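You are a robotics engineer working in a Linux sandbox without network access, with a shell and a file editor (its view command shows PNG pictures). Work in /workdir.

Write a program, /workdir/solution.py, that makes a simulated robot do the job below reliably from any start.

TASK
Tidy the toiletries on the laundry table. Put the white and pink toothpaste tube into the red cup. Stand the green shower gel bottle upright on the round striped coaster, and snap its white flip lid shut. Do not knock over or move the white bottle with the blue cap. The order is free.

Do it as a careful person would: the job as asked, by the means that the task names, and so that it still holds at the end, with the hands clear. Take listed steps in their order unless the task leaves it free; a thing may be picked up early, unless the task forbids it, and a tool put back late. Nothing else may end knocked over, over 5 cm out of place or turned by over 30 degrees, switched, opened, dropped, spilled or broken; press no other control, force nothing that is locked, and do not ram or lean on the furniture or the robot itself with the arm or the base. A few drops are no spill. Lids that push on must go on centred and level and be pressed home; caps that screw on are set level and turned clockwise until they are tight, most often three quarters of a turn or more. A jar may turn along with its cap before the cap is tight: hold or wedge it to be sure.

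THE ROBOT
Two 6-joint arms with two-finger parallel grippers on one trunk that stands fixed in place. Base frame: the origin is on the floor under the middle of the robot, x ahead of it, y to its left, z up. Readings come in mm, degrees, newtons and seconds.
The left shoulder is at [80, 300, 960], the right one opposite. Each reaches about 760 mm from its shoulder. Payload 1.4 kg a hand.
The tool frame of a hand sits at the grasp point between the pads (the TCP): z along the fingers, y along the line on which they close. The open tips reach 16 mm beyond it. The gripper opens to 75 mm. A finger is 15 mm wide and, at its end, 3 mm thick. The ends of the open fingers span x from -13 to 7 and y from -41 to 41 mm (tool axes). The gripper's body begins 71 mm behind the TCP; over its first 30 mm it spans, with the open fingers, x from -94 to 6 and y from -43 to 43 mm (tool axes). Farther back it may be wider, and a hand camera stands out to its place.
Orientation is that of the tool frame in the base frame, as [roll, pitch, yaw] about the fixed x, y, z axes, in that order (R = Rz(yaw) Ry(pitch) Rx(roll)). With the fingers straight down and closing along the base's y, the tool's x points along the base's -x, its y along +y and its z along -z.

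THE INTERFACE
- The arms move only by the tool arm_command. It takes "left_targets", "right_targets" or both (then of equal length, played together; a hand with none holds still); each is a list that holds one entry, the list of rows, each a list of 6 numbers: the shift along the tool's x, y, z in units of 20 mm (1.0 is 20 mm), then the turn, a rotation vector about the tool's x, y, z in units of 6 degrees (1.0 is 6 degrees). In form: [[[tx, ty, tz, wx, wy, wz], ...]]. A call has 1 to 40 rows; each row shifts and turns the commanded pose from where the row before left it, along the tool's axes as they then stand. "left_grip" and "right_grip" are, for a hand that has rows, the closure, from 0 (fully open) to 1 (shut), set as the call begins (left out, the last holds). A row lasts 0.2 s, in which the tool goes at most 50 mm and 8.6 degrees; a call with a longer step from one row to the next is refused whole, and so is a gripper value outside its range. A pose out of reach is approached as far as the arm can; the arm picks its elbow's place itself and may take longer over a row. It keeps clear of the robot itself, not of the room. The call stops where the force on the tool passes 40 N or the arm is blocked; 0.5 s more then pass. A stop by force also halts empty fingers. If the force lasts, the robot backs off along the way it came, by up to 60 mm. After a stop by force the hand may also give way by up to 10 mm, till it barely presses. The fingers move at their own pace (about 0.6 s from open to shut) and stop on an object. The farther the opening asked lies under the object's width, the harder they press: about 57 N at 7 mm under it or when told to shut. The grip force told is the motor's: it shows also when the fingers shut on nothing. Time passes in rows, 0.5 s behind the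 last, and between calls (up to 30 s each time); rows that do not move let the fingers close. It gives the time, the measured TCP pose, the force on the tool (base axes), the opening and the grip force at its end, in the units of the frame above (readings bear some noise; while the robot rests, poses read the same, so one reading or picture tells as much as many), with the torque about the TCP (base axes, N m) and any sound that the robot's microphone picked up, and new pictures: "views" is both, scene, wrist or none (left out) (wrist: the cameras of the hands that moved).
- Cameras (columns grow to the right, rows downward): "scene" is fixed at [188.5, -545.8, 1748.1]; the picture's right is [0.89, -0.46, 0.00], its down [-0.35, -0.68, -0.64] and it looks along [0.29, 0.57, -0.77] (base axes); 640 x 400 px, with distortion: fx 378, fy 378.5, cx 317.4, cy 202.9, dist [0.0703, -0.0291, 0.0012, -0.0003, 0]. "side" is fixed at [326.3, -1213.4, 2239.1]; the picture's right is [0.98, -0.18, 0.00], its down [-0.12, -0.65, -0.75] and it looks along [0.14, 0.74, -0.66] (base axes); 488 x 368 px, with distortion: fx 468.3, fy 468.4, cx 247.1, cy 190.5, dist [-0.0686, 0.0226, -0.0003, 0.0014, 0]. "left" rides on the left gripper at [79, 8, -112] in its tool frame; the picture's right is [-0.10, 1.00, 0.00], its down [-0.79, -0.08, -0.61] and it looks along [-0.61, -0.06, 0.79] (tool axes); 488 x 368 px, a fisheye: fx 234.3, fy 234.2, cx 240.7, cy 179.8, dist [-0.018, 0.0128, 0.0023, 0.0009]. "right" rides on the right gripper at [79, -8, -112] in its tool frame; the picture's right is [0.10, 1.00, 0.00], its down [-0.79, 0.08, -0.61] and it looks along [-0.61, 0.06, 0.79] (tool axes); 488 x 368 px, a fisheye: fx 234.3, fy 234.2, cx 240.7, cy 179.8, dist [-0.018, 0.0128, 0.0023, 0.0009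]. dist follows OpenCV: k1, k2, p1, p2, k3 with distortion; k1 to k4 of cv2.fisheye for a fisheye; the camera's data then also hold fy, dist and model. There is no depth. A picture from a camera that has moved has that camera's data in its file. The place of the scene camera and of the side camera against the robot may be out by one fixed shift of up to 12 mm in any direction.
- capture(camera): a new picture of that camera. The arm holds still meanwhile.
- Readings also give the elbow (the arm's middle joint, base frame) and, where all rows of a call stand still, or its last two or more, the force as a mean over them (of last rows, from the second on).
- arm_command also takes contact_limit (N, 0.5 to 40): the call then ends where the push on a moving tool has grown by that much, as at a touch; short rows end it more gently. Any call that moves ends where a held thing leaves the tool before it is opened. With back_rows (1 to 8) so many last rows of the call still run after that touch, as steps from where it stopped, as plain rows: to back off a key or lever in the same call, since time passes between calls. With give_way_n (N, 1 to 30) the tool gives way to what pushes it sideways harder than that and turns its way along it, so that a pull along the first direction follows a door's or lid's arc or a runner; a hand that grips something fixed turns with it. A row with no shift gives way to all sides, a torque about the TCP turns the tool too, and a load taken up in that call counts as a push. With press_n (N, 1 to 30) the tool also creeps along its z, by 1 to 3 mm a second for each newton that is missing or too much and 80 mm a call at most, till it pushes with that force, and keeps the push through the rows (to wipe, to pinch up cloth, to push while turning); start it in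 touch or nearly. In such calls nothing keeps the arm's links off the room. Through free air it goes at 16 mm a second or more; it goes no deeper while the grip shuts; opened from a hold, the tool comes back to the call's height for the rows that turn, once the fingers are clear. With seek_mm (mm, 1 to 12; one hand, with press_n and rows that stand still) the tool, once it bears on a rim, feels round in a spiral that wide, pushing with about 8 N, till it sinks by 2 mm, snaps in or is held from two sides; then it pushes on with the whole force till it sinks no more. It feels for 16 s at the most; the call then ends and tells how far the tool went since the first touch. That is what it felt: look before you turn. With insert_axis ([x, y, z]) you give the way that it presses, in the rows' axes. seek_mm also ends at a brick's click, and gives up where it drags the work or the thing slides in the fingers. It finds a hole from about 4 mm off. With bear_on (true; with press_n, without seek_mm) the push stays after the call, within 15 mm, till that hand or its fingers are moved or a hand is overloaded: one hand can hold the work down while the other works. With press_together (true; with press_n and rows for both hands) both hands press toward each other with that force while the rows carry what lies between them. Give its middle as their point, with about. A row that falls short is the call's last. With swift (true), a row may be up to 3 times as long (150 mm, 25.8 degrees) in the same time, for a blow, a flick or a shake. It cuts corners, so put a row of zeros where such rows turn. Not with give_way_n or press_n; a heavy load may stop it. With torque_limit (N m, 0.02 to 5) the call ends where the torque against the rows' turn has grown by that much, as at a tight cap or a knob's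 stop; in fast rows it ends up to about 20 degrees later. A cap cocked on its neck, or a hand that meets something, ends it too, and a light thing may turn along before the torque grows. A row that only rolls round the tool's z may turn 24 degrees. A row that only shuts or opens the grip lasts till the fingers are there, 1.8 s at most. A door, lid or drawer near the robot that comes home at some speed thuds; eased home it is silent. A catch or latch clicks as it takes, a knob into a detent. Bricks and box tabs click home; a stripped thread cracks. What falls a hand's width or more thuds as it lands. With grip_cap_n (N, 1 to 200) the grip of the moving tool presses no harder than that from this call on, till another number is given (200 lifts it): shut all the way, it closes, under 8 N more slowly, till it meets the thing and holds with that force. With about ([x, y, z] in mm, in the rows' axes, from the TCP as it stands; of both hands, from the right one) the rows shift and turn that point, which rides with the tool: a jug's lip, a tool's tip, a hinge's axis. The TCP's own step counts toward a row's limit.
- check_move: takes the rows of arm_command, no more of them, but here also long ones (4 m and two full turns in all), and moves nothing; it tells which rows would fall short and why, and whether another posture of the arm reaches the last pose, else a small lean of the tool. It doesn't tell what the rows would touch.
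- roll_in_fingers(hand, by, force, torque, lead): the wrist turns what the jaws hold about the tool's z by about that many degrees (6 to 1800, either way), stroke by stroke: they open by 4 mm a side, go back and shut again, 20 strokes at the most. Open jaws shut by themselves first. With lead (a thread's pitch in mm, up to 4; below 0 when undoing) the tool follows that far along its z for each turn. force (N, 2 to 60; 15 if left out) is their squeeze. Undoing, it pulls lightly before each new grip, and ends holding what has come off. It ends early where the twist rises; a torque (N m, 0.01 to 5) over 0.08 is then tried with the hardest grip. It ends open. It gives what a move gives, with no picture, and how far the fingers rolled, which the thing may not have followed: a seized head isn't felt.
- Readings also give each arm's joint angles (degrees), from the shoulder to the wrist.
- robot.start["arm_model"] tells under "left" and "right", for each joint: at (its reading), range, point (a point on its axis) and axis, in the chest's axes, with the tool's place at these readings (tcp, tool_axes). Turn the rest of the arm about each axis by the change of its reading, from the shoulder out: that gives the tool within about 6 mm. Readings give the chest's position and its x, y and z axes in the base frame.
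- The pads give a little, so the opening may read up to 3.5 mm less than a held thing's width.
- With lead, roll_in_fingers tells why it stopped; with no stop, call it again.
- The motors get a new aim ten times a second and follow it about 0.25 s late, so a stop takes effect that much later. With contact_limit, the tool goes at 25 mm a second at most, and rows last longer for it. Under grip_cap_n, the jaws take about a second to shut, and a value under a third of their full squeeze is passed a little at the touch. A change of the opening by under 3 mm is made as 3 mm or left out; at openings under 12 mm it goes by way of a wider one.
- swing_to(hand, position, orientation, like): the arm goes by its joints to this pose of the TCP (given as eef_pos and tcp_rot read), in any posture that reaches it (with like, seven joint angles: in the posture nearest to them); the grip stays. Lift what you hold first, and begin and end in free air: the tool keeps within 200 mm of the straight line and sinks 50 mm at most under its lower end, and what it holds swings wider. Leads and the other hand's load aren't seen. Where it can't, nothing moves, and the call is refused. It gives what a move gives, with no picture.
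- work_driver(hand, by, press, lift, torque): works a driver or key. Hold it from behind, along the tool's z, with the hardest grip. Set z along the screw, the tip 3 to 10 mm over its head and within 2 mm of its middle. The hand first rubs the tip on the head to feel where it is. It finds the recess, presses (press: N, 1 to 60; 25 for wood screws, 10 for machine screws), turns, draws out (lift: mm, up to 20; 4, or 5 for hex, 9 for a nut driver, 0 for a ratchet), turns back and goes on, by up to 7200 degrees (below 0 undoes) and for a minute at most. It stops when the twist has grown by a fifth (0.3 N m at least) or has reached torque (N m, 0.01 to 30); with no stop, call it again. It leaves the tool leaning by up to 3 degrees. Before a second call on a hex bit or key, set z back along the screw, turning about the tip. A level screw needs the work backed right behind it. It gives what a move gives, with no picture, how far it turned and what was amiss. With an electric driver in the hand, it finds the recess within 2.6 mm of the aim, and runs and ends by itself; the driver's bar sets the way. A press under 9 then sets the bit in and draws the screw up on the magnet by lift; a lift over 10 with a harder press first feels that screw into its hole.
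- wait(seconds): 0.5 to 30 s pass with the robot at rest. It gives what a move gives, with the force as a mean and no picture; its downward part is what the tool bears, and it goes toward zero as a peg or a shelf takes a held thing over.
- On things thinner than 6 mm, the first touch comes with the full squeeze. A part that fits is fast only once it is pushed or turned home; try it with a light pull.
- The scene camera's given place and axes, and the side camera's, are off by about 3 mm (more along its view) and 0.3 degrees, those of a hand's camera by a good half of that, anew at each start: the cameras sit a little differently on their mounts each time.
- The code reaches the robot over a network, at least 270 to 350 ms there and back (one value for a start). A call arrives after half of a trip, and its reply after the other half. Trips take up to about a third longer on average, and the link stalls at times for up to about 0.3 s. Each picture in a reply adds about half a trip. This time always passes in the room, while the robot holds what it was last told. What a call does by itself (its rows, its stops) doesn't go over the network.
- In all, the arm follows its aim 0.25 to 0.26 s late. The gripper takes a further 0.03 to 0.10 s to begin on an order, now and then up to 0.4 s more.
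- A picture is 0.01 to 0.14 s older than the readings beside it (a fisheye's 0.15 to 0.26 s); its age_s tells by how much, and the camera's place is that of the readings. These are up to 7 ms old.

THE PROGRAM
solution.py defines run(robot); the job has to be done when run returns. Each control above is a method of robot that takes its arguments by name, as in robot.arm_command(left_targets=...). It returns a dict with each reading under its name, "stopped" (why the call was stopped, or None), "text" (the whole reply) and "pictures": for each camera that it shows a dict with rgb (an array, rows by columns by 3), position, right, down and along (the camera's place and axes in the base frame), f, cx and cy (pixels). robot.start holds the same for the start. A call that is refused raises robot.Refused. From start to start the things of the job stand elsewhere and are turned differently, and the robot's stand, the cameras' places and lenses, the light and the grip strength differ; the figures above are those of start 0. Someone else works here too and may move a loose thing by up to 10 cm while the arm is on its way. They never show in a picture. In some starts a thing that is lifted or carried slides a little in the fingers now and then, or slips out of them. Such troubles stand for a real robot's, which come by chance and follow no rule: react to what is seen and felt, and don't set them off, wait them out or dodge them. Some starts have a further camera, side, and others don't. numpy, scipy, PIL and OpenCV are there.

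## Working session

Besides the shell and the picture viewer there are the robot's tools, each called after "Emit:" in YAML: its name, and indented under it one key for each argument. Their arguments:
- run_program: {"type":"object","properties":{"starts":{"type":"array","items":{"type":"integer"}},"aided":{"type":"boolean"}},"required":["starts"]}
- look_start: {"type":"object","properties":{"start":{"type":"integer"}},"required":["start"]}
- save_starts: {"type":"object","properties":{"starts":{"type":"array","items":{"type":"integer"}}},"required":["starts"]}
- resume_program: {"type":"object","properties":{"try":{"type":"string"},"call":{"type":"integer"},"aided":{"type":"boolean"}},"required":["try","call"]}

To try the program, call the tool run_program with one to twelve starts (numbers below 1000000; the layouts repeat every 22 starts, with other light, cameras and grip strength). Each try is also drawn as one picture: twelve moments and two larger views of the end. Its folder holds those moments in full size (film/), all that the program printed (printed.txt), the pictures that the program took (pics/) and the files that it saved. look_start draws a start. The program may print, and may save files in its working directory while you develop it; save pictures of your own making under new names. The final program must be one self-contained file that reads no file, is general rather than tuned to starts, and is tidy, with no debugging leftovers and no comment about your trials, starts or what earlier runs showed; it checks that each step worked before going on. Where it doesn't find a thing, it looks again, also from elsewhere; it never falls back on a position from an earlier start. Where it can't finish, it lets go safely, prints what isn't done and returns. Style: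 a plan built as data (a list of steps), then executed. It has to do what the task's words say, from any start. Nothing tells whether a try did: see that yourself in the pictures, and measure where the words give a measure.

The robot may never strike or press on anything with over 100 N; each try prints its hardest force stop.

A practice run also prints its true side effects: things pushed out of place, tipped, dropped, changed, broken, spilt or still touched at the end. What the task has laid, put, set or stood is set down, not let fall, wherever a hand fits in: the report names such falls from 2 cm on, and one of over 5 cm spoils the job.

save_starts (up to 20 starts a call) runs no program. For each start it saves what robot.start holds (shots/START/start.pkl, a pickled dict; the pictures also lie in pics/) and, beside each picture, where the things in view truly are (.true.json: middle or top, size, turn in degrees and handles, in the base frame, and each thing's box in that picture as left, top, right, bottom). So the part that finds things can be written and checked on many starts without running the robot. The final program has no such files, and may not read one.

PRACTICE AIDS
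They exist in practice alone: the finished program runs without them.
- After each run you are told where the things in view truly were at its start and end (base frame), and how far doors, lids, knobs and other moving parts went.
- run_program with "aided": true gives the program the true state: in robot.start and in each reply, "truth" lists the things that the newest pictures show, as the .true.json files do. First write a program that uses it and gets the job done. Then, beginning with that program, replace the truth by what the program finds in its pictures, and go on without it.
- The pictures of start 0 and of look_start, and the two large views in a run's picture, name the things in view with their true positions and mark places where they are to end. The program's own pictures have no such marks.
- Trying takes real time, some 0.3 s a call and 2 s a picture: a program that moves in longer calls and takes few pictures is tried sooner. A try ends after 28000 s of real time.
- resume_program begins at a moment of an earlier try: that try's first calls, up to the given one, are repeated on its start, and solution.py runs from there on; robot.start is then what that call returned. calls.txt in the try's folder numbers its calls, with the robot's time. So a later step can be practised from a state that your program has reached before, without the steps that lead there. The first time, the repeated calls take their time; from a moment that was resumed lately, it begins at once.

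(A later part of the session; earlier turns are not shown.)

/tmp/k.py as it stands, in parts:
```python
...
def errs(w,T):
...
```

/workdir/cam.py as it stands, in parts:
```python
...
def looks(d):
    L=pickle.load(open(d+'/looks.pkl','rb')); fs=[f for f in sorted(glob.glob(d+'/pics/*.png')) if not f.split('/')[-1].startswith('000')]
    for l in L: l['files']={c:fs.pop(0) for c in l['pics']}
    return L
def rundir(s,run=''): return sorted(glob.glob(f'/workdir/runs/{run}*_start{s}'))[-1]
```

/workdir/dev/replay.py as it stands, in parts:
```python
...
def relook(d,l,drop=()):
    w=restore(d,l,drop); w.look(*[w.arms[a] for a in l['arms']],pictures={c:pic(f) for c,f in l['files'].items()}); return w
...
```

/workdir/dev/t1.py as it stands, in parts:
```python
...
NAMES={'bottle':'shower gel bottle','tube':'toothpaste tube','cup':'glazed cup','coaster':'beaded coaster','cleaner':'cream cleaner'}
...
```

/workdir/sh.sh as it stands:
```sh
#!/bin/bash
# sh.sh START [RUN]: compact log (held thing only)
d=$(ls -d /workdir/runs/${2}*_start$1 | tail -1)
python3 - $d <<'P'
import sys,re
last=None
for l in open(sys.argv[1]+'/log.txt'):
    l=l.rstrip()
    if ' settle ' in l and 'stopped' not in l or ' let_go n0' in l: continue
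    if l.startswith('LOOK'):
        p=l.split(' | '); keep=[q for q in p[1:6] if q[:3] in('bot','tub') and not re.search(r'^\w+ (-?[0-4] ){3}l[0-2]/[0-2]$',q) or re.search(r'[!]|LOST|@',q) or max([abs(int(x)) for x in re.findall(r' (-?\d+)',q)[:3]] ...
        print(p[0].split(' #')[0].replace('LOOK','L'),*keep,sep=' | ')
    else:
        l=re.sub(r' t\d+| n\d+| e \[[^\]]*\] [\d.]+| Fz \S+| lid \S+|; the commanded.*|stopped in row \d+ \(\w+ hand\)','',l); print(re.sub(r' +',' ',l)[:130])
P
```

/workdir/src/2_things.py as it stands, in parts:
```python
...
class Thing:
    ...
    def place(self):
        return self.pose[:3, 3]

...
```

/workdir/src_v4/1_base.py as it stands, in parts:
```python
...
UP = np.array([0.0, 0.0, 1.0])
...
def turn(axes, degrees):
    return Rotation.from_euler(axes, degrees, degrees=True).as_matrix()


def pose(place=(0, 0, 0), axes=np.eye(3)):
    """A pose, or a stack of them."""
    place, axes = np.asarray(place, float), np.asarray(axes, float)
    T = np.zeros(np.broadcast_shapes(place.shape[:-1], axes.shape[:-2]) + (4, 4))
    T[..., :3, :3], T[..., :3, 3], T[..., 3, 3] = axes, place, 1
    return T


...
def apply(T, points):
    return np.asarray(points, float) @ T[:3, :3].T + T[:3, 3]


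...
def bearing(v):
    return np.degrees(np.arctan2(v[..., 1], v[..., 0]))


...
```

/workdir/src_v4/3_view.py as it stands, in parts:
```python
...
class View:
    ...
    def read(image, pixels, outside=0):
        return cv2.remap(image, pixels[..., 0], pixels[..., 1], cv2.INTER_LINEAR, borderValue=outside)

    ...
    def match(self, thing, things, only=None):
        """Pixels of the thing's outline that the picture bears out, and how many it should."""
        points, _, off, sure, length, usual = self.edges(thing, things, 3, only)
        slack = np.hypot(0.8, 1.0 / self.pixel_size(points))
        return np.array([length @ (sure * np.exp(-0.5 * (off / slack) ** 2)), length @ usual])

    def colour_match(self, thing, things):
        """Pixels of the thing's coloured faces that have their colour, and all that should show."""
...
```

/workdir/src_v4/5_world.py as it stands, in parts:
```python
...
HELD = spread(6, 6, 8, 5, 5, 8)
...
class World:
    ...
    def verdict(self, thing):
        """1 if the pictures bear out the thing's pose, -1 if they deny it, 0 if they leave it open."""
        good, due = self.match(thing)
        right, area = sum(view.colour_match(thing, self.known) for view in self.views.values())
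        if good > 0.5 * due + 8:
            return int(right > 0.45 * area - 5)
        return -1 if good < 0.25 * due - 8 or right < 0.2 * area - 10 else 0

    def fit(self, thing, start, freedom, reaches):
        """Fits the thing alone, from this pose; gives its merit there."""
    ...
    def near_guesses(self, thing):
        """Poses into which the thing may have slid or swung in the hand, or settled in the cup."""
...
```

```bash
cd /workdir && cat src/8_work.py src/9_plan.py
```

```text
# ---------------------------------------------------------------- doing the work

LOOKOUTS = [(-30, 320, 60), (30, 320, 60), (0, 420, 45)]        # heading, reach and dip of the hand
LAST_LEG = 110.0                                # this far from its goal, the hand stops for a look
EMPTY = 1.5                                     # fingers that are less open hold nothing
LIGHT_SQUEEZE = 7.0                             # lets the bottle swing between the fingers
LOOSENED = 18.0                                 # a thing that has slid this far is gripped anew


class Worker:
    def __init__(self, robot):
        self.world = World(robot)
        self.room = Room(self.world)
        self.arms = list(self.world.arms.values())
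        self.bottle, self.tube, self.cup, self.coaster = (
            self.world.things[name] for name in ("bottle", "tube", "cup", "coaster"))
        self.withdrawn = False                  # both hands are at home and have looked from there
        self.lid_clicked = False

    # ------------------------------------------------------------ going and looking

    def travel(self, arm, goal, opening=None, short_by=0.0):
        self.withdrawn = False
        way = [arm.pose, *self.room.way(arm, goal, arm.opening if opening is None else opening)]
        poses = np.concatenate([between(a, b, 10, 3) for a, b in zip(way, way[1:])])
        left = np.r_[np.cumsum(effort(poses[:0:-1], poses[-2::-1]))[::-1], 0]
        stride = 2 if arm.held else 3
        poses = poses[left >= short_by] if left[0] > 1.6 * short_by else poses
        arm.move(poses[::-stride][::-1], stride=40, opening=opening)
        arm.anchor()

    def park(self, arm):
        if effort(arm.pose, arm.home) > 40:
            self.travel(arm, arm.home)

    def feel(self, arm):
        """Makes sure that the hand still has what it took."""
        arm.play([], still=3)
        if arm.opening < EMPTY:
            raise Trouble(f"the {self.world.release(arm).name} has slipped out of the fingers")

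    def look(self, arm, *things):
        """Looks from where the arm is; these things must not be gone."""
        if arm.held:
            self.feel(arm)
        self.world.look(arm)
        if arm.held and arm.held.seen < 1:
            self.feel(arm)
        for thing in things:
            if thing.seen < 0:
                raise Trouble(f"the {thing.name} is no longer where it was")

    def approach(self, choose, things, opening=None):
        """Goes to the pose that choose names and looks from there, until the choice stays the same."""
        for visit in range(10):
            arm, ready, choice = choose()
            if visit and effort(arm.pose, ready) < NEAR:
                arm.settle(ready)
                return arm, choice
            for other in self.arms:
                if other is not arm:
                    self.park(other)
            self.travel(arm, ready, opening, LAST_LEG)
            self.look(arm, *things)
        raise Trouble("the things don't keep still")

    def survey(self):
        """Draws both hands back and looks at everything."""
        if not self.world.known:
            self.world.look()
            self.room.note_table()
        for arm in self.arms:
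            self.park(arm)
        self.world.look(*self.arms)
        self.world.drop_denied()
        self.room.note_table()
        self.withdrawn = True

    def find(self):
        """Surveys the table and, while a thing is missing, looks for it from elsewhere."""
        self.survey()
        for arm, (heading, reach, dip) in itertools.product(self.arms, LOOKOUTS):
            if not self.all_found():
                place = arm.base + turn("z", heading) @ [reach, 0, 200]
                with suppress(Trouble):
                    self.park(next(other for other in self.arms if other is not arm))
                    self.travel(arm, pose(place, pointing(heading, dip)))
                    self.world.look(arm)
                    self.room.note_table()

    def recover(self):
        """After trouble: looks at what has happened, and again with the hands drawn back."""
        for arm in self.arms:
            if effort(arm.pose, arm.home) > 40:
                arm.send([])
                self.world.look(arm)
                try:
                    self.park(arm)
                except Trouble:
                    arm.send([shifted(backed(arm.pose, 40), 20 * UP)], stride=10)
        with suppress(Trouble):
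            self.survey()

    # ------------------------------------------------------------ the lid

    def note_click(self, arm):
        if arm.clicked:
            self.lid_clicked, self.bottle.lid = True, 0

    def fold_lid(self):
        def choose():
            arm, start = cheapest(folds(self.room, self.bottle))
            return arm, start, start[None, :3, :3]

        arm, axes = self.approach(choose, [self.bottle], opening=0)
        if self.bottle.lid > FOLDED:
            arc = lid_arc(self.bottle, axes, np.arange(self.bottle.lid, 9, -10))[:, 0]
            arm.clicked = False
            arm.move(arc, stride=6)
            arm.settle(arc[-1], within=3)
            self.note_click(arm)
            arm.move([shifted(arc[-1], HOVER * UP)], stride=10)
            self.look(arm, self.bottle)

    def press_lid(self):
        def choose():
            if self.bottle.lid > FOLDED or self.bottle.lies:
                raise Trouble("the lid isn't ready to be pressed")
            arm, touch = cheapest(presses(self.room, self.bottle))
            return arm, shifted(touch, HOVER * UP), touch

        arm, touch = self.approach(choose, [self.bottle], opening=0)
        arm.clicked = False
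        arm.move([shifted(touch, 8 * UP)], stride=8)
        arm.settle(shifted(touch, 8 * UP))
        arm.move([touch], stride=4)
        for force in np.arange(3, 42, 2.5):
            stopped = arm.send([touch], lift=-force, still=2)
            off = arm.pose[:3, 3] - touch[:3, 3]
            if stopped or arm.clicked or np.hypot(*off[:2]) > 10 or off[2] < -12 - force * 0.6:
                break
        self.note_click(arm)
        arm.move([touch])
        arm.move([shifted(touch, HOVER * UP)], stride=10)
        self.look(arm, self.bottle)

    # ------------------------------------------------------------ carrying

    def grasp(self, arm, thing, grasp, squeeze):
        """Goes straight in from the stand-off and shuts the fingers on the thing."""
        arm.move([backed(grasp, 25)], stride=12)
        arm.settle(backed(grasp, 25), within=3)
        arm.move([grasp], stride=8)
        arm.settle(grasp)
        arm.fingers(0, grip_cap_n=squeeze)
        if arm.opening < EMPTY:
            arm.fingers(FULLY_OPEN)
            arm.move([backed(grasp, STAND_OFF)], stride=10)
            raise Trouble(f"the fingers missed the {thing.name}")
        if thing.lies:                          # the fingers have turned it into line
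            askew = (bearing(thing.pose[:3, 2]) - bearing(arm.pose[:3, 1])) % 180 - 90
            pinch = arm.pose[:3, 3]
            thing.pose = pose(pinch, turn("z", -askew)) @ shifted(thing.pose, -pinch)
        arm.held, arm.grip, thing.taken_from = thing, inverse(arm.pose) @ thing.pose, thing.place

    def needs_hoisting(self, thing):
        return thing is self.bottle and thing.lies

    def take_up(self, thing, goals):
        """Grips the thing firmly, so that it can be brought to the first goal that allows it."""
        def choose():
            for goal in goals:
                carry = not self.needs_hoisting(thing) and best_carry(self.room, thing, goal)
                if carry:
                    return carry.arm, backed(carry.grasp, STAND_OFF), carry.grasp
            raise Trouble(f"no arm can take the {thing.name}")

        arm, grasp = self.approach(choose, [thing], opening=FULLY_OPEN)
        self.grasp(arm, thing, grasp, thing.kind["squeeze"])
        arm.send([shifted(arm.pose, HOVER * UP)], stride=6)
        return arm

    def hoist(self, thing):
        """Lifts the lying bottle by its top, held so lightly that it swings upright."""
        def choose():
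            if not thing.lies:
                raise Trouble(f"the {thing.name} isn't lying after all")
            arm, (low, high) = cheapest(hoists(self.room, thing))
            return arm, backed(low, STAND_OFF), (low, high)

        arm, (low, high) = self.approach(choose, [thing], opening=FULLY_OPEN)
        self.grasp(arm, thing, low, LIGHT_SQUEEZE)
        arc = hoist_arc(thing, low, high)
        yaw = bearing(high[:3, 1]) - bearing(arm.grip[1, :3])
        arm.grip = inverse(high) @ pose([*thing.place[:2], TABLE], turn("z", yaw))
        for piece in np.array_split(arc, 3):
            arm.send(piece, lift=arm.weight / 2)
            self.feel(arm)
        arm.fingers(0, grip_cap_n=thing.kind["squeeze"])
        arm.send([shifted(high, HOVER * UP)], stride=6)
        return arm

    def set_down(self, arm, goals, target):
        """Brings the held thing to the first of the goals that its grip allows."""
        thing = arm.held

        def choose():
            for goal in goals:
                aims = goal(self.room, arm, thing)
                release = len(aims.cost) and best_release(self.room, arm, thing, arm.grip, aims, arm.pose)
                if release:
                    return arm, release.entry, release
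            raise Trouble(f"the {thing.name} can't be put down as it is held")

        _, release = self.approach(choose, target)
        almost = shifted(release.final, 8 * UP)
        try:
            arm.move([almost], stride=8)
        except Trouble:
            arm.send([release.entry], stride=8)
            raise
        arm.settle(almost, within=3)
        arm.send([shifted(release.final, -2 * UP)], lift=0, stride=4, still=2)
        self.let_go(arm)

    def let_go(self, arm):
        arm.send([], lift=0, trim=np.zeros(6))
        arm.fingers(min(arm.opening + 40, FULLY_OPEN))
        self.world.release(arm)
        arm.move([backed(shifted(arm.pose, 4 * UP), STAND_OFF)], stride=10)
        self.world.look(arm)

    def carry(self, thing, goal, *target):
        """Carries the thing to its goal or, failing that, to where it can be taken up better."""
        goals = [goal, stood_handy, laid_handy] if thing.lies else [goal, stood_handy]
        arm = self.hoist(thing) if self.needs_hoisting(thing) else self.take_up(thing, goals)
        held_at = inverse(arm.grip)[:3, 3]
        for attempt in range(6):
            try:
                self.look(arm)
                slid = np.linalg.norm(inverse(arm.grip)[:3, 3] - held_at)
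                if attempt < 4:
                    return self.set_down(arm, ([right_below] if slid > LOOSENED else []) + goals, target)
                return self.set_down(arm, [right_below, stood_handy], [])
            except Trouble as trouble:
                if arm.held is None:
                    raise
                print(f"while carrying the {thing.name}: {trouble}")
        height = apply(arm.pose @ arm.grip, thing.skin())[:, 2].min() - TABLE
        arm.send([shifted(arm.pose, -height * UP)], stride=4)
        self.let_go(arm)

    # ------------------------------------------------------------ checks

    def knows(self, names):
        return all(self.world.things[name].pose is not None for name in names)

    def all_found(self):
        return self.knows(KINDS)

    def bottle_on_coaster(self):
        foot = apply(inverse(self.coaster.pose), self.bottle.place)
        return self.bottle.seen >= 0 and self.bottle.lean < 6 and np.hypot(*foot[:2]) < 20

    def tube_in_cup(self):
        foot = apply(inverse(self.cup.pose), self.tube.place)
        return self.tube.seen >= 0 and not self.tube.lies and np.hypot(*foot[:2]) < 35 and foot[2] < 50


# ---------------------------------------------------------------- the plan

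Step = namedtuple("Step", "goal needs tries do done")

PLAN = [
    Step("find the things", [], 4, Worker.find, Worker.all_found),
    Step("have the gel bottle upright for its lid", ["bottle"], 4,
         lambda w: w.carry(w.bottle, stood_handy), lambda w: w.lid_clicked or not w.bottle.lies),
    Step("fold the flip lid down", ["bottle"], 5, Worker.fold_lid, lambda w: w.bottle.lid <= FOLDED),
    Step("snap the flip lid shut", ["bottle"], 4, Worker.press_lid, lambda w: w.lid_clicked),
    Step("stand the gel bottle on the coaster", ["bottle", "coaster"], 10,
         lambda w: w.carry(w.bottle, on_coaster, w.coaster), Worker.bottle_on_coaster),
    Step("put the toothpaste tube into the cup", ["tube", "cup"], 10,
         lambda w: w.carry(w.tube, in_cup, w.cup), Worker.tube_in_cup),
    Step("draw the hands back and look over the work", [], 6, Worker.survey, lambda w: w.withdrawn),
]


def run(robot):
    worker, tried = Worker(robot), Counter()

    def is_done(step):
        return worker.knows(step.needs) and step.done(worker)

    def is_due(step):
        return worker.knows(step.needs) and tried[step.goal] < step.tries and not is_done(step)

    while step := next(filter(is_due, PLAN), None):
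        tried[step.goal] += 1
        try:
            step.do(worker)
        except (Trouble, robot.Refused) as trouble:
            print(f"{step.goal}: {trouble}")
            worker.recover()
    left = [step.goal for step in PLAN if not is_done(step)]
    print("Not done: " + "; ".join(left) if left else "All done.")
```

```bash
cd /workdir && ./sh.sh 82 031 | tail -60; cat runs/031_start82/printed.txt; cat dev/replay.py dev/t8.py dev/t6.py dev/log.py
```

```text
 l#78 travel [ 262 301 1128] lift 0 op 74.6 0.0
 r#79 travel [ 501 -266 1099] lift 0 op 74.9 0.0
L13
 r#83 travel [ 588 -259 1037] lift 0 op 74.9 0.1
L14
 r#90 grasp [ 621 -246 1022] lift 0 op 74.9 0.0
 r#91 grasp [ 641 -237 1014] lift 0 op 74.9 0.0
 r#94 take_up [ 645 -237 1031] lift 1 op 17.6 13.9 T[640, -238, 999] y-161 tilt 1
L15
 r#99 travel [ 619 -148 1076] lift 1 op 16.6 9.8 T[616, -149, 1040] y-160 tilt 6
L16 | tub 2 1 0 l6/7
 r#104 travel [ 686 -73 1149] lift 1 op 16.6 9.0 T[689, -72, 1114] y-159 tilt 16
L17 | tub 2 0 -0 l16/16
 r#110 set_down [ 715 -66 1039] lift 1 op 16.6 9.1 T[716, -66, 1004] y-160 tilt 15
 r#112 set_down [ 714 -66 1024] lift 0 op 16.6 8.7 T[715, -65, 989] y-160 tilt 14
 r#115 let_go [ 656 -89 1033] lift 0 op 56.6 0.1
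L18 | tub? -16 -10 -1 l16/0
 r#119 travel [ 256 -300 1130] lift 0 op 56.6 0.0
L19 | tub! -15 -10 -0 l16/0
L20 | tub LOST
 l#128 travel [ 335 141 1160] lift 0 op 74.6 0.1
L21 | tub LOST
 l#132 travel [ 307 296 1177] lift 0 op 71.4 0.2 stops so far: 1, the hardest at 45 N / : the force on the tool passed its limit a
 l#133 travel [ 392 293 1163] lift 0 op 71.7 0.0 the left forearm leant on something, up to 21 N / stops so far: 2, the hardest at
 l#134 travel [ 259 300 1127] lift 0 op 71.7 0.0 stops so far: 2, the hardest at 45 N
 r#135 travel [ 338 -464 1159] lift 0 op 56.6 0.1 stops so far: 2, the hardest at 45 N
L22 | tub LOST
 r#139 travel [ 341 -140 1159] lift 0 op 56.6 0.1 stops so far: 2, the hardest at 45 N
L23 | tub LOST
 r#143 travel [ 476 -302 1161] lift 0 op 56.6 0.1 stops so far: 2, the hardest at 45 N
L24 | tub LOST
 r#147 travel [ 257 -302 1127] lift 0 op 56.6 0.1 stops so far: 2, the hardest at 45 N
L25 | tub LOST
 l#152 travel [ 336 141 1157] lift 0 op 71.7 0.1 stops so far: 2, the hardest at 45 N
L26 | tub LOST
 l#156 travel [ 275 361 1176] lift 0 op 71.4 0.0 stops so far: 3, the hardest at 45 N / : the force on the tool passed its limit a
 l#157 travel [ 316 271 1212] lift 0 op 68.5 0.0 stops so far: 4, the hardest at 48 N / : the force on the tool passed its limit a
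 l#158 travel [ 281 304 1136] lift 0 op 68.5 0.1 stops so far: 4, the hardest at 48 N
 r#159 travel [ 337 -465 1159] lift 0 op 56.6 0.1 stops so far: 4, the hardest at 48 N
L27 | tub LOST
 r#163 travel [ 340 -142 1160] lift 0 op 56.6 0.1 stops so far: 4, the hardest at 48 N
L28 | tub LOST
 r#167 travel [ 479 -307 1159] lift 0 op 56.6 0.1 stops so far: 4, the hardest at 48 N
L29 | tub LOST
 r#171 travel [ 257 -303 1131] lift 0 op 56.6 0.1 stops so far: 4, the hardest at 48 N
L30 | tub LOST
 l#176 travel [ 336 140 1157] lift 0 op 68.5 0.0 stops so far: 4, the hardest at 48 N
L31 | tub LOST
 l#180 travel [ 265 365 1185] lift 0 op 68.2 0.0 stops so far: 5, the hardest at 48 N / : the force on the tool passed its limit a
 l#181 travel [ 479 292 1169] lift 0 op 65.3 0.0 the left forearm leant on something, up to 15 N / stops so far: 5, the hardest at
L32 | tub LOST
 l#185 travel [ 262 303 1130] lift 0 op 65.3 0.1 the left forearm leant on something, up to 14 N / stops so far: 5, the hardest at
 r#186 travel [ 336 -466 1165] lift 0 op 56.6 0.0 stops so far: 5, the hardest at 48 N
L33 | tub LOST
 r#190 travel [ 340 -142 1163] lift 0 op 56.6 0.0 stops so far: 5, the hardest at 48 N
L34 | tub LOST
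 r#194 travel [ 478 -307 1166] lift 0 op 56.6 0.0 stops so far: 5, the hardest at 48 N
L35 | tub LOST
 r#198 travel [ 260 -306 1134] lift 0 op 56.6 0.1 stops so far: 5, the hardest at 48 N
L36 | tub LOST
Not done: find the things; put the toothpaste tube into the cup
Traceback (most recent call last):
  File "solution.py", line 1685, in run
    raise SystemError('end of experiment')
SystemError: end of experiment
# replay.py RUNDIR|START [look numbers]: re-runs looks from their snapshots with the present code
import sys,time; sys.path[:0]=['/workdir']
from cam import *
import glob as G, copy
for f in sorted(G.glob('/workdir/src/[1-9]*.py')): exec(compile(open(f).read(),f,'exec'))
exec(open('/workdir/dev/xlib.py').read())
src=open('/workdir/dev/log.py').read(); exec(src[src.index('def errs'):src.index('_look=World')])
class R0:
    def __init__(s,d): s.start=d
def restore(d,l,drop=()):
    st={'pictures':{c:pic(f'{d}/pics/000_{c}.png') for c in ('scene','side','left','right') if G.glob(f'{d}/pics/000_{c}.png')}}
    for a in ('left','right'): st.update({a+'_eef_pos':[300,0,900],a+'_tcp_rot':[0,0,0],a+'_opening':75})
    w=World(R0(st)); b=l['before']; w.doubt=b['doubt'].copy()
    for c in w.cameras: c.pose=b['cams'][c.name].copy()
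    for n,t in w.things.items(): vars(t).update(copy.deepcopy(b['things'][n]))
    for n,a in w.arms.items():
        vars(a).update(copy.deepcopy(b['arms'][n])); a.held=a.held and w.things[a.held]
    w.cameras=[c for c in w.cameras if c.name not in drop]
    return w
def relook(d,l,drop=()):
    w=restore(d,l,drop); w.look(*[w.arms[a] for a in l['arms']],pictures={c:pic(f) for c,f in l['files'].items()}); return w
def overlay(w,out,k=2):
    ims=[]
    for v in w.views.values():
        im=cv2.resize(np.ascontiguousarray(v.lens['rgb'][:,:,::-1]),None,fx=k,fy=k,interpolation=cv2.INTER_CUBIC)
        for t in w.known:
            P,o,off,sure,ln,_=v.edges(t,w.known,3)
            if len(P):
                for (x,y),su,of in zip(v.pixels(P),sure,off): cv2.circle(im,(int((x+.5)*k),int((y+.5)*k)),1,(0,255,0) if su>.3 and abs(of)<1.5 else (0,0,255),-1)
        ims.append(im)
    if out: sheet(ims,2,out)
    return ims
if __name__=='__main__':
    d=sys.argv[1] if '/' in sys.argv[1] else rundir(sys.argv[1]); L=looks(d)
    for k in [int(a) for a in sys.argv[2:] if a.isdigit()] or range(len(L)):
        t0=time.process_time(); w=relook(d,L[k],['side'] if 'x' in sys.argv else ()); print(k,''.join(a[0] for a in L[k]['arms']),'%.1fs'%(time.process_time()-t0),errs(w,L[k]['truth']))
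        if 'v' in sys.argv: overlay(w,'/workdir/viz/o.png',1.4)
        if 'm' in sys.argv:
            for t in w.known: print('    ',t.name,[(*(int(x) for x in v.match(t,w.known)),*(int(x) for x in v.colour_match(t,w.known))) for v in w.views.values()])
# replay all looks of runs; print those with doubts or errors, and statistics
import sys; sys.path[:0]=['/workdir','/workdir/dev']
from replay import *
from multiprocessing import Pool
drop=['side'] if 'x' in sys.argv else ()
def job(d):
    out=[]
    for k,l in enumerate(looks(d)):
        w=relook(d,l,drop); T=l['truth']; E={}
        for n,t in w.things.items():
            if t.pose is not None and NAMES[n] in T: E[n]=apply(t.pose,{'bottle':87.5,'tube':82.3,'cup':44.7,'coaster':4,'cleaner':103}[n]*UP)-T[NAMES[n]]['centre']
        c=np.median(list(E.values()),0); worst=max(np.abs(e-c).max() for e in E.values())
        lid=T.get('shower gel bottle flip lid',{}).get('now'); b=w.things['bottle']
        bad=worst>5 or any(t.pose is None or t.seen<0 for t in w.things.values()) or (lid is not None and b.lid is not None and abs(b.lid-lid)>11)
        out.append((d[-14:],k,bad,errs(w,T),[t.seen for t in w.things.values()],worst))
    return out
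R=sum(Pool(2).map(job,sorted(G.glob('/workdir/runs/'+sys.argv[1]+'_*')),1),[])
for r in R:
    if r[2]: print(r[0],r[1],r[3])
print(len(R),'open:',dict(zip(KINDS,(np.array([r[4] for r in R])==0).sum(0).tolist())),'worst mean %.2f'%np.mean([min(r[5],10) for r in R]))
# t6.py THING RUN:START:LOOK ... : crops round the thing, with and without overlay
import sys; sys.path[:0]=['/workdir','/workdir/dev']
from replay import *
name=sys.argv[1]; ims=[]
for a in sys.argv[2:]:
    r,s,k=a.split(':'); d=rundir(s,r); w=relook(d,looks(d)[int(k)]); t=w.things[name]
    if t.pose is None: print(a,'lost'); continue
    print(a,t.seen,[(*(int(x) for x in v.match(t,w.known)),*(int(x) for x in v.colour_match(t,w.known))) for v in w.views.values()])
    for v in list(w.views.values())[:3]:
        uv=v.pixels(apply(t.pose,t.skin())); uv=uv[uv[:,0]>-90]
        if not len(uv): ims.append(np.zeros((10,10,3),np.uint8)); continue
        c=(uv.min(0)+uv.max(0))/2; h=np.ptp(uv,axis=0).max()*0.65+5; k_=200/h
        im=crop(np.ascontiguousarray(v.lens['rgb'][:,:,::-1]),c,h,k=k_,gam=0.8)
        P,o,off,sure,ln,_=v.edges(t,w.known,3)
        if len(P):
            for (x,y),su,of,l in zip(v.pixels(P),sure,off,ln):
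                if l>0.05: cv2.circle(im,(int((x-c[0]+h)*k_),int((y-c[1]+h)*k_)),1,(0,255,0) if su>.3 and abs(of)<1.5 else (0,0,255),-1)
        ims.append(im)
sheet(ims,3,'/workdir/viz/o.png')

# ---- development logging (not part of the final program)
import pickle, copy, sys, time
_log=open('log.txt','w',buffering=1)
def L(*a): print(*a,file=_log)
_looks=[]
class _Spy:
    def __init__(s,r): s.r=r; s.start=r.start; s.n=0; s.truth=tr(r.start); s.pics={}; s.t=0
    def capture(s,**k):
        o=s.r.capture(**k); s.n+=1; s.truth.update(tr(o)); s.fresh.update(tr(o)); s.pics[k['camera']]=s.n; return o
    def arm_command(s,**k):
        o=s.r.arm_command(**k); s.n+=1; s.t=o['t']; return o
    def __getattr__(s,n): return getattr(s.r,n)
def snapshot(w):
    d=dict(doubt=w.doubt.copy(),cams={c.name:c.pose.copy() for c in w.cameras})
    d['things']={n:{k:copy.deepcopy(v) for k,v in vars(t).items() if k!='kind'} for n,t in w.things.items()}
    d['arms']={n:{k:(v.name if isinstance(v,Thing) else copy.deepcopy(v)) for k,v in vars(a).items() if k not in('robot','reply')} for n,a in w.arms.items()}
    return d
def errs(w,T):
    o=''
    for n,t in w.things.items():
        if t.pose is None: o+=' | %s LOST'%n[:3]; continue
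        o+=' | %s%s'%(n[:3],['?','','!'][t.seen])
        if NAMES[n] in T:
            q=T[NAMES[n]]; e=apply(t.pose,{'bottle':87.5,'tube':82.3,'cup':44.7,'coaster':4,'cleaner':103}[n]*UP)-q['centre']
            o+=' %.0f %.0f %.0f'%tuple(e+0.01)
            if n in('bottle','tube'): o+=' l%.0f/%s'%(t.lean,q['tilt'])
        else: o+=' @%.0f %.0f %.0f l%.0f'%(*t.place,t.lean)
    return o+' | lid %s/%s'%(w.things['bottle'].lid,T.get('shower gel bottle flip lid',{}).get('now'))
_look=World.look
def look(w,*arms,**k):
    r=w.robot; r.pics={}; r.fresh={}; before=snapshot(w); t0=time.process_time()
    out=_look(w,*arms,**k)
    _looks.append(dict(before=before,arms=[a.side for a in arms],pics=r.pics,truth=r.fresh)); pickle.dump(_looks,open('looks.pkl','wb'))
    L('LOOK%d #%d %s %.1fs'%(len(_looks)-1,r.n,''.join(a.side[0] for a in arms),time.process_time()-t0)+errs(w,r.fresh))
    return out
World.look=look
_send=Arm.send
def send(a,way,**k):
    st=_send(a,way,**k); e=difference(a.pose,way[-1]) if len(way) else np.zeros(6)
    L('   %s#%d t%.0f %s n%d'%(a.side[0],a.robot.n,a.robot.t,sys._getframe(2 if sys._getframe(1).f_code.co_name=='move' else 1).f_code.co_name,len(way)),a.pose[:3,3].round().astype(int),'e',e[:3].round(),'%.1f'%(np.linalg.norm(e[3:])/RAD),'lift %.0f'%a.lift,'Fz',a.reply[a.side+'_wrist_force'][2],'op',a.opening,a.reply[a.side+'_grasp_force'],state(a.reply,'BT' if a.held is None else a.held.name[0].upper()) if a.held or 'lid' in sys._getframe(1).f_code.co_name else '',brief(a.reply))
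    return st
Arm.send=send
_play=Arm.play
_plays=[]
def play(a,aims,*p,**k):
    c0,r0=a.command,a.reading
    st=_play(a,aims,*p,**k)
    _plays.append(dict(side=a.side,n=a.robot.n,c0=c0,r0=r0,aims=np.array(aims),c=a.command,r=a.reading,st=st,held=a.held and a.held.name,lift=a.lift,op=a.opening,F=a.reply[a.side+'_wrist_force'],q=a.reply.get(a.side+'_joint angles')))
    pickle.dump(_plays,open('plays.pkl','wb'))
    return st
Arm.play=play
_run=run
def run(robot): _run(_Spy(robot))
```

```bash
cd /workdir && export OPENBLAS_NUM_THREADS=1 && python3 dev/t6.py tube 031:82:17 031:82:18 && python3 dev/replay.py 82 17 18 19 20 m
```

```text
031:82:17 1 [(65, 70, 59, 88), (29, 35, 17, 25), (335, 261, 2053, 2053)]
031:82:18 0 [(5, 39, 1, 37), (5, 18, 0, 7), (70, 96, 0, 0)]
17 r 2.1s  | cup 2 0 -0 | cle 2 0 0 | bot 2 0 -1 l0/0 | coa? 3 1 0 | tub 2 0 -0 l16/16 | lid 0/-0.0
     cup [(44, 57, 713, 914), (54, 35, 420, 468), (0, 0, 0, 0)]
     cleaner [(57, 52, 248, 256), (33, 31, 84, 91), (29, 30, 222, 242)]
     bottle [(92, 87, 309, 341), (81, 77, 199, 237), (14, 12, 0, 0)]
     coaster [(15, 15, 30, 38), (8, 16, 3, 57), (0, 0, 0, 0)]
     tube [(65, 70, 59, 88), (29, 35, 17, 25), (335, 261, 2053, 2053)]
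18 r 6.9s  | cup? 2 1 -0 | cle 2 0 0 | bot 1 0 -1 l0/0 | coa 2 1 0 | tub? -16 -10 -1 l16/0 | lid 0/-0.0
     cup [(24, 49, 94, 649), (23, 23, 157, 275), (45, 143, 7253, 7555)]
     cleaner [(57, 52, 247, 256), (33, 31, 84, 91), (29, 35, 289, 304)]
     bottle [(128, 130, 368, 439), (85, 86, 215, 247), (208, 179, 1420, 1519)]
     coaster [(72, 56, 106, 233), (40, 39, 46, 115), (31, 27, 0, 0)]
     tube [(5, 39, 1, 37), (5, 18, 0, 7), (70, 96, 0, 0)]
19 lr 8.1s  | cup 2 1 -0 | cle 2 0 0 | bot 1 0 -1 l0/0 | coa 2 1 0 | tub! -15 -10 -0 l16/0 | lid 0/-0.0
     cup [(25, 49, 114, 676), (45, 35, 203, 323), (31, 29, 481, 570), (56, 46, 585, 655)]
     cleaner [(57, 52, 247, 256), (33, 31, 84, 91), (25, 31, 56, 68), (26, 32, 54, 72)]
     bottle [(128, 130, 377, 452), (87, 86, 219, 247), (204, 175, 1005, 1106), (114, 120, 412, 483)]
     coaster [(75, 57, 109, 232), (40, 39, 45, 115), (79, 57, 106, 198), (41, 42, 53, 100)]
     tube [(6, 39, 1, 36), (6, 25, 0, 11), (6, 22, 0, 11), (23, 31, 0, 4)]
20 lr 17.2s  | cup 2 0 -0 | cle 2 0 -0 | bot 1 0 -1 l0/0 | coa 2 1 0 | tub LOST | lid 0/-0.0
     cup [(39, 73, 165, 1043), (48, 44, 267, 500), (36, 39, 499, 557), (51, 52, 579, 648)]
     cleaner [(57, 52, 247, 256), (33, 31, 84, 91), (27, 31, 57, 68), (25, 32, 51, 72)]
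     bottle [(126, 130, 376, 455), (87, 85, 214, 244), (206, 177, 1006, 1103), (114, 120, 407, 482)]
     coaster [(74, 57, 107, 231), (40, 39, 46, 115), (80, 57, 106, 200), (42, 42, 53, 100)]
```

View /workdir/viz/o.png

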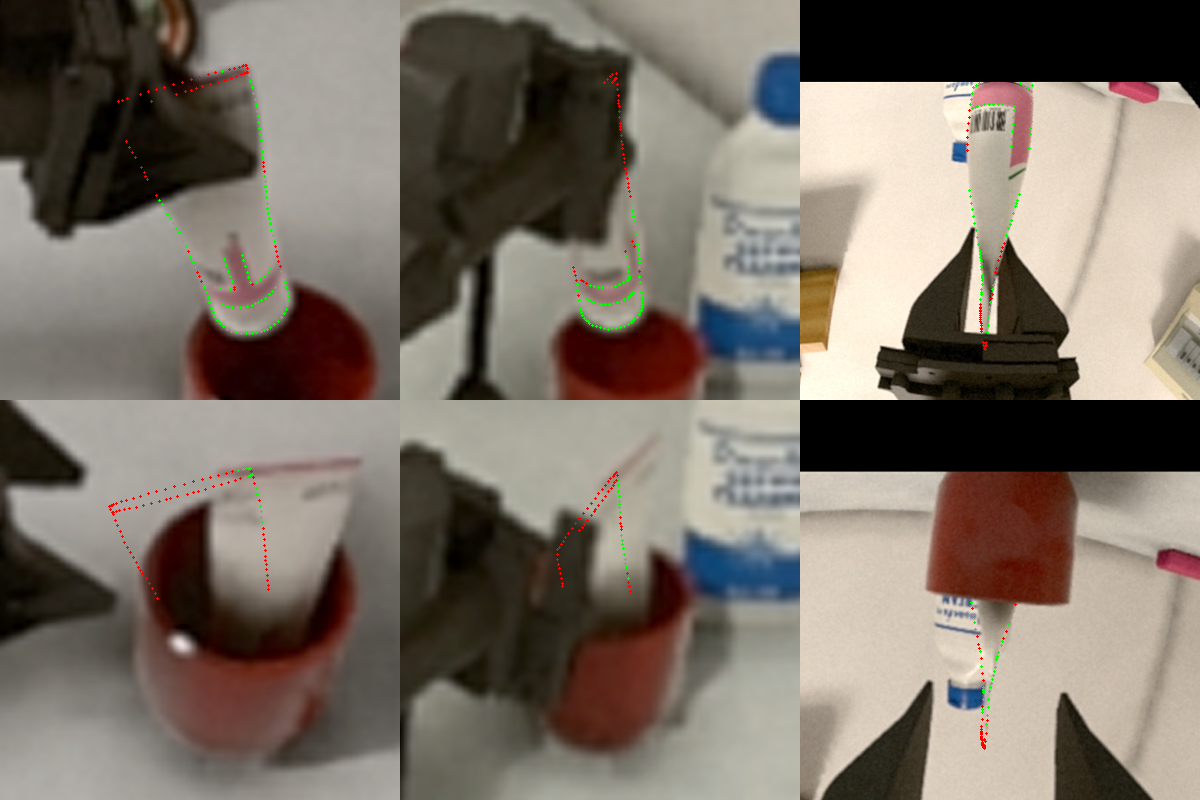

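```bash
cd /workdir && export OPENBLAS_NUM_THREADS=1 && cat > dev/t13.py <<'E'
# t13.py RUN START LOOK [x]: the in-cup guesses one by one
import sys; sys.path[:0]=['/workdir','/workdir/dev']
from replay import *
d=rundir(sys.argv[2],sys.argv[1]); l=looks(d)[int(sys.argv[3])]; w=relook(d,l,['side'] if 'x' in sys.argv else ()); t=w.things['tube']; print(errs(w,l['truth'])); print(l['truth'].get(NAMES['tube']))
p0=t.pose; print('cup',w.things['cup'].place.round(1))
for s,f in list(w.near_guesses(t)):
    m=w.fit(t,s,f,(12,8,5,4,3)); print('%.0f'%m,w.verdict(t),t.place.round(),'%.0f'%t.lean,'yaw %.0f'%bearing(t.pose[:3,0]),[(*(int(x) for x in v.match(t,w.known)),*(int(x) for x in v.colour_match(t,w.known))) for v in w.views.values()])
E
python3 dev/t13.py 031 82 18; python3 dev/t13.py 031 82 19
```

```text
 | cup? 2 1 -0 | cle 2 0 0 | bot 1 0 -1 l0/0 | coa 2 1 0 | tub? -16 -10 -1 l16/0 | lid 0/-0.0
{'name': 'toothpaste tube', 'centre': [734.0, -58.0, 987.0], 'size': [56.0, 36.0, 165.0], 'yaw': -160.0, 'tilt': 0, 'foot_top_z': [905.0, 1070.0]}
cup [729.8 -59.7 900. ]
44 0 [733. -59. 906.] 1 yaw -160 [(31, 39, 9, 35), (9, 21, 0, 10), (73, 95, 0, 1)]
6 0 [720. -60. 909.] 14 yaw -160 [(12, 40, 5, 34), (7, 24, 0, 7), (59, 95, 0, 0)]
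15 0 [725. -69. 905.] 13 yaw -156 [(11, 41, 6, 35), (7, 24, 0, 7), (67, 94, 0, 0)]
-58 -1 [734. -66. 910.] 16 yaw -158 [(4, 45, 0, 41), (2, 24, 0, 12), (10, 96, 0, 0)]
14 0 [739. -60. 905.] 15 yaw -156 [(5, 39, 1, 37), (4, 17, 0, 6), (72, 95, 0, 3)]
-19 0 [733. -53. 910.] 16 yaw -161 [(3, 37, 0, 33), (1, 14, 0, 5), (44, 102, 0, 3)]
-27 0 [724. -52. 907.] 17 yaw -161 [(3, 22, 0, 15), (8, 23, 0, 3), (21, 88, 0, 0)]
 | cup 2 1 -0 | cle 2 0 0 | bot 1 0 -1 l0/0 | coa 2 1 0 | tub! -15 -10 -0 l16/0 | lid 0/-0.0
{'name': 'toothpaste tube', 'centre': [734.0, -58.0, 987.0], 'size': [56.0, 36.0, 165.0], 'yaw': -160.0, 'tilt': 0, 'foot_top_z': [905.0, 1070.0]}
cup [729.9 -60.3 900. ]
45 0 [734. -60. 904.] 1 yaw -159 [(33, 39, 11, 35), (16, 26, 0, 10), (30, 36, 5, 20), (21, 27, 0, 0)]
-1 0 [719. -61. 908.] 14 yaw -156 [(15, 40, 6, 33), (13, 24, 0, 5), (8, 36, 1, 20), (19, 26, 0, 0)]
-11 0 [725. -70. 906.] 13 yaw -161 [(12, 41, 6, 36), (7, 26, 0, 9), (8, 35, 2, 17), (19, 26, 0, 0)]
-20 -1 [736. -66. 912.] 13 yaw -161 [(3, 45, 0, 41), (5, 28, 0, 13), (28, 37, 4, 23), (5, 30, 0, 0)]
-9 -1 [741. -62. 906.] 16 yaw -154 [(6, 39, 1, 37), (5, 25, 0, 10), (6, 23, 0, 13), (26, 32, 0, 4)]
-12 0 [734. -52. 910.] 16 yaw -152 [(3, 37, 3, 32), (11, 22, 0, 4), (6, 22, 0, 11), (17, 31, 0, 4)]
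-13 0 [725. -54. 904.] 17 yaw -158 [(10, 30, 0, 12), (6, 23, 0, 4), (5, 23, 1, 14), (11, 26, 0, 0)]
```

```bash
cd /workdir && export OPENBLAS_NUM_THREADS=1 && nproc && ls runs | tail -40 | tr '\n' ' ' && cat > dev/t14.py <<'E'
# t14.py RUNGLOB [x]: best in-cup fit of the tube in every look (tube in the cup or not)
import sys; sys.path[:0]=['/workdir','/workdir/dev']
from replay import *
from multiprocessing import Pool
import pickle
drop=['side'] if 'x' in sys.argv else ()
def job(d):
    out=[]; Ls=looks(d); inc=False
    for k,l in enumerate(Ls):
        if l['before']['arms']['left']['held']=='tube' or l['before']['arms']['right']['held']=='tube': continue
        T=l['truth']
        if NAMES['tube'] not in T or NAMES['cup'] not in T: continue
        inc=np.hypot(*(np.array(T[NAMES['tube']]['centre'])-T[NAMES['cup']]['centre'])[:2])<45
        if not inc and (k%3!=1): continue
        if inc and k>22 and '82' in d: continue
        w=relook(d,l,drop); t=w.things['tube']; cup=w.things['cup']
        if cup.pose is None: continue
        res=[]
        for yaw in (0,45,90,135):
            for toward, lean in [(0, 0), *((toward, 16) for toward in range(0, 360, 60))]:
                foot = turn("z", toward) @ [-lean / 2, 0, 5 + lean / 4]
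                m=w.fit(t,pose(cup.place + foot, turn("zyz", [yaw - toward, lean, toward])),HELD,(12,8,5,4,3))
                res.append((m,*w.match(t),*sum(v.colour_match(t,w.known) for v in w.views.values()),np.linalg.norm(apply(t.pose,82.3*UP)-T[NAMES['tube']]['centre']),t.lean))
        out.append((d[-12:],k,len(l['arms']),inc,T[NAMES['tube']]['tilt'],*max(res)))
    return out
R=sum(Pool(2).map(job,sorted(G.glob('/workdir/runs/'+sys.argv[1]+'_*')),1),[])
pickle.dump(R,open('/tmp/t14%s.pkl'%('x' if drop else ''),'wb'))
for r in sorted(R,key=lambda r:(r[3],-r[5])):
    if r[3] or r[5]>-3: print(*r[:5],'merit %.0f good %.0f due %.0f right %.0f area %.0f err %.0f lean %.0f'%r[5:])
print(len(R))
E
time python3 dev/t14.py '03[01]'
```

```text
2
019_start13 019_start14 019_start15 019_start16 019_start18 019_start19 019_start20 020_start13 020_start15 020_start20 020_start7 021_start15 022_start15 023_start15 024_start2 024_start21 025_start21 026_start21 027_start21 029_start44 029_start47 029_start48 030_start48 030_start50 030_start52 030_start53 030_start56 030_start61 031_start67 031_start68 031_start71 031_start73 031_start76 031_start77 031_start79 031_start80 031_start81 031_start82 031_start84 031_start85 multiprocessing.pool.RemoteTraceback: 
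"""
Traceback (most recent call last):
  File "/workdir/dev/t14.py", line 16, in job
    w=relook(d,l,drop); t=w.things['tube']; cup=w.things['cup']
  File "/workdir/dev/replay.py", line 21, in relook
    w=restore(d,l,drop); w.look(*[w.arms[a] for a in l['arms']],pictures={c:pic(f) for c,f in l['files'].items()}); return w
  File "/workdir/dev/replay.py", line 14, in restore
    for c in w.cameras: c.pose=b['cams'][c.name].copy()
                               ~~~~~~~~~^^^^^^^^
KeyError: 'side'
"""

The above exception was the direct cause of the following exception:

Traceback (most recent call last):
  File "/workdir/dev/t14.py", line 26, in <module>
    R=sum(Pool(2).map(job,sorted(G.glob('/workdir/runs/'+sys.argv[1]+'_*')),1),[])
          ~~~~~~~~~~~^^^^^^^^^^^^^^^^^^^^^^^^^^^^^^^^^^^^^^^^^^^^^^^^^^^^^^^^^
KeyError: 'side'

real	3m39.384s
user	7m3.443s
sys	0m1.124s
```

```bash
cd /workdir && export OPENBLAS_NUM_THREADS=1 && python3 - <<'E'
s=open('dev/replay.py').read()
s=s.replace("if G.glob(f'{d}/pics/000_{c}.png')}}","if G.glob(f'{d}/pics/000_{c}.png') and (c!='side' or c in l['before']['cams'])}}")
open('dev/replay.py','w').write(s)
E
time timeout 570 python3 dev/t14.py '03[01]'
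```

```text
/031_start80 10 1 False 0 merit -3 good 26 due 64 right 26 area 43 err 182 lean 16
/031_start84 22 1 True 0 merit 121 good 203 due 182 right 63 area 83 err 3 lean 0
/030_start48 25 1 True 17 merit 103 good 181 due 172 right 49 area 75 err 3 lean 16
/031_start85 17 1 True 0 merit 92 good 169 due 170 right 29 area 66 err 1 lean 1
/030_start61 18 1 True 0 merit 87 good 151 due 141 right 25 area 50 err 6 lean 1
/031_start73 26 1 True 0 merit 87 good 166 due 177 right 67 area 87 err 4 lean 1
/030_start48 26 2 True 17 merit 84 good 148 due 142 right 64 area 104 err 3 lean 16
/031_start77 17 1 True 0 merit 83 good 145 due 137 right 48 area 52 err 3 lean 2
/031_start84 23 2 True 0 merit 78 good 138 due 133 right 65 area 101 err 5 lean 1
/031_start80 22 1 True 0 merit 74 good 145 due 158 right 38 area 43 err 1 lean 1
/031_start79 29 1 True 0 merit 71 good 148 due 172 right 21 area 69 err 4 lean 1
/031_start85 18 2 True 0 merit 67 good 130 due 139 right 31 area 84 err 1 lean 1
/031_start73 27 2 True 0 merit 67 good 134 due 149 right 73 area 114 err 4 lean 2
/031_start79 30 2 True 0 merit 61 good 124 due 141 right 31 area 80 err 4 lean 1
/030_start52 23 1 True 0 merit 61 good 150 due 198 right 41 area 71 err 3 lean 1
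/030_start53 21 1 True 0 merit 60 good 124 due 142 right 36 area 56 err 4 lean 1
/031_start68 18 1 True 0 merit 60 good 118 due 128 right 25 area 34 err 2 lean 2
/031_start71 18 2 True 0 merit 60 good 123 due 140 right 37 area 83 err 3 lean 1
/030_start52 24 2 True 0 merit 58 good 119 due 136 right 33 area 77 err 3 lean 0
/031_start77 18 2 True 0 merit 56 good 108 due 115 right 57 area 85 err 2 lean 2
/031_start68 19 2 True 0 merit 54 good 100 due 102 right 29 area 54 err 2 lean 1
/030_start50 20 2 True 0 merit 49 good 105 due 125 right 44 area 88 err 3 lean 2
/031_start67 18 2 True 0 merit 49 good 115 due 148 right 17 area 60 err 3 lean 1
/030_start50 19 1 True 0 merit 46 good 126 due 179 right 47 area 85 err 3 lean 5
/030_start56 17 1 True 0 merit 44 good 105 due 135 right 34 area 42 err 6 lean 4
/030_start61 19 2 True 0 merit 42 good 90 due 105 right 26 area 60 err 6 lean 2
/031_start67 17 1 True 0 merit 42 good 119 due 171 right 0 area 17 err 7 lean 11
/031_start71 17 1 True 0 merit 42 good 116 due 165 right 32 area 63 err 3 lean 1
/030_start53 22 2 True 0 merit 41 good 83 due 93 right 33 area 65 err 6 lean 7
/030_start56 18 2 True 0 merit 40 good 92 due 115 right 41 area 67 err 5 lean 3
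/031_start80 23 2 True 0 merit 40 good 93 due 117 right 38 area 50 err 2 lean 1
/031_start82 21 1 True 0 merit 37 good 86 due 109 right 24 area 75 err 1 lean 1
/031_start76 17 1 True 0 merit 37 good 110 due 162 right 19 area 55 err 0 lean 1
/031_start81 19 1 True 0 merit 28 good 88 due 134 right 0 area 13 err 9 lean 2
/031_start82 19 2 True 0 merit 23 good 82 due 130 right 15 area 68 err 1 lean 1
/031_start76 18 2 True 0 merit 16 good 72 due 124 right 18 area 77 err 1 lean 0
/031_start82 22 1 True 0 merit 15 good 61 due 103 right 8 area 63 err 5 lean 7
/031_start82 18 1 True 0 merit 10 good 76 due 146 right 4 area 49 err 6 lean 13
/031_start81 20 2 True 0 merit 9 good 49 due 87 right 10 area 41 err 5 lean 2
/031_start82 20 2 True 0 merit 7 good 64 due 127 right 8 area 56 err 3 lean 0
141
real	4m31.479s
user	8m43.016s
sys	0m0.785s
```

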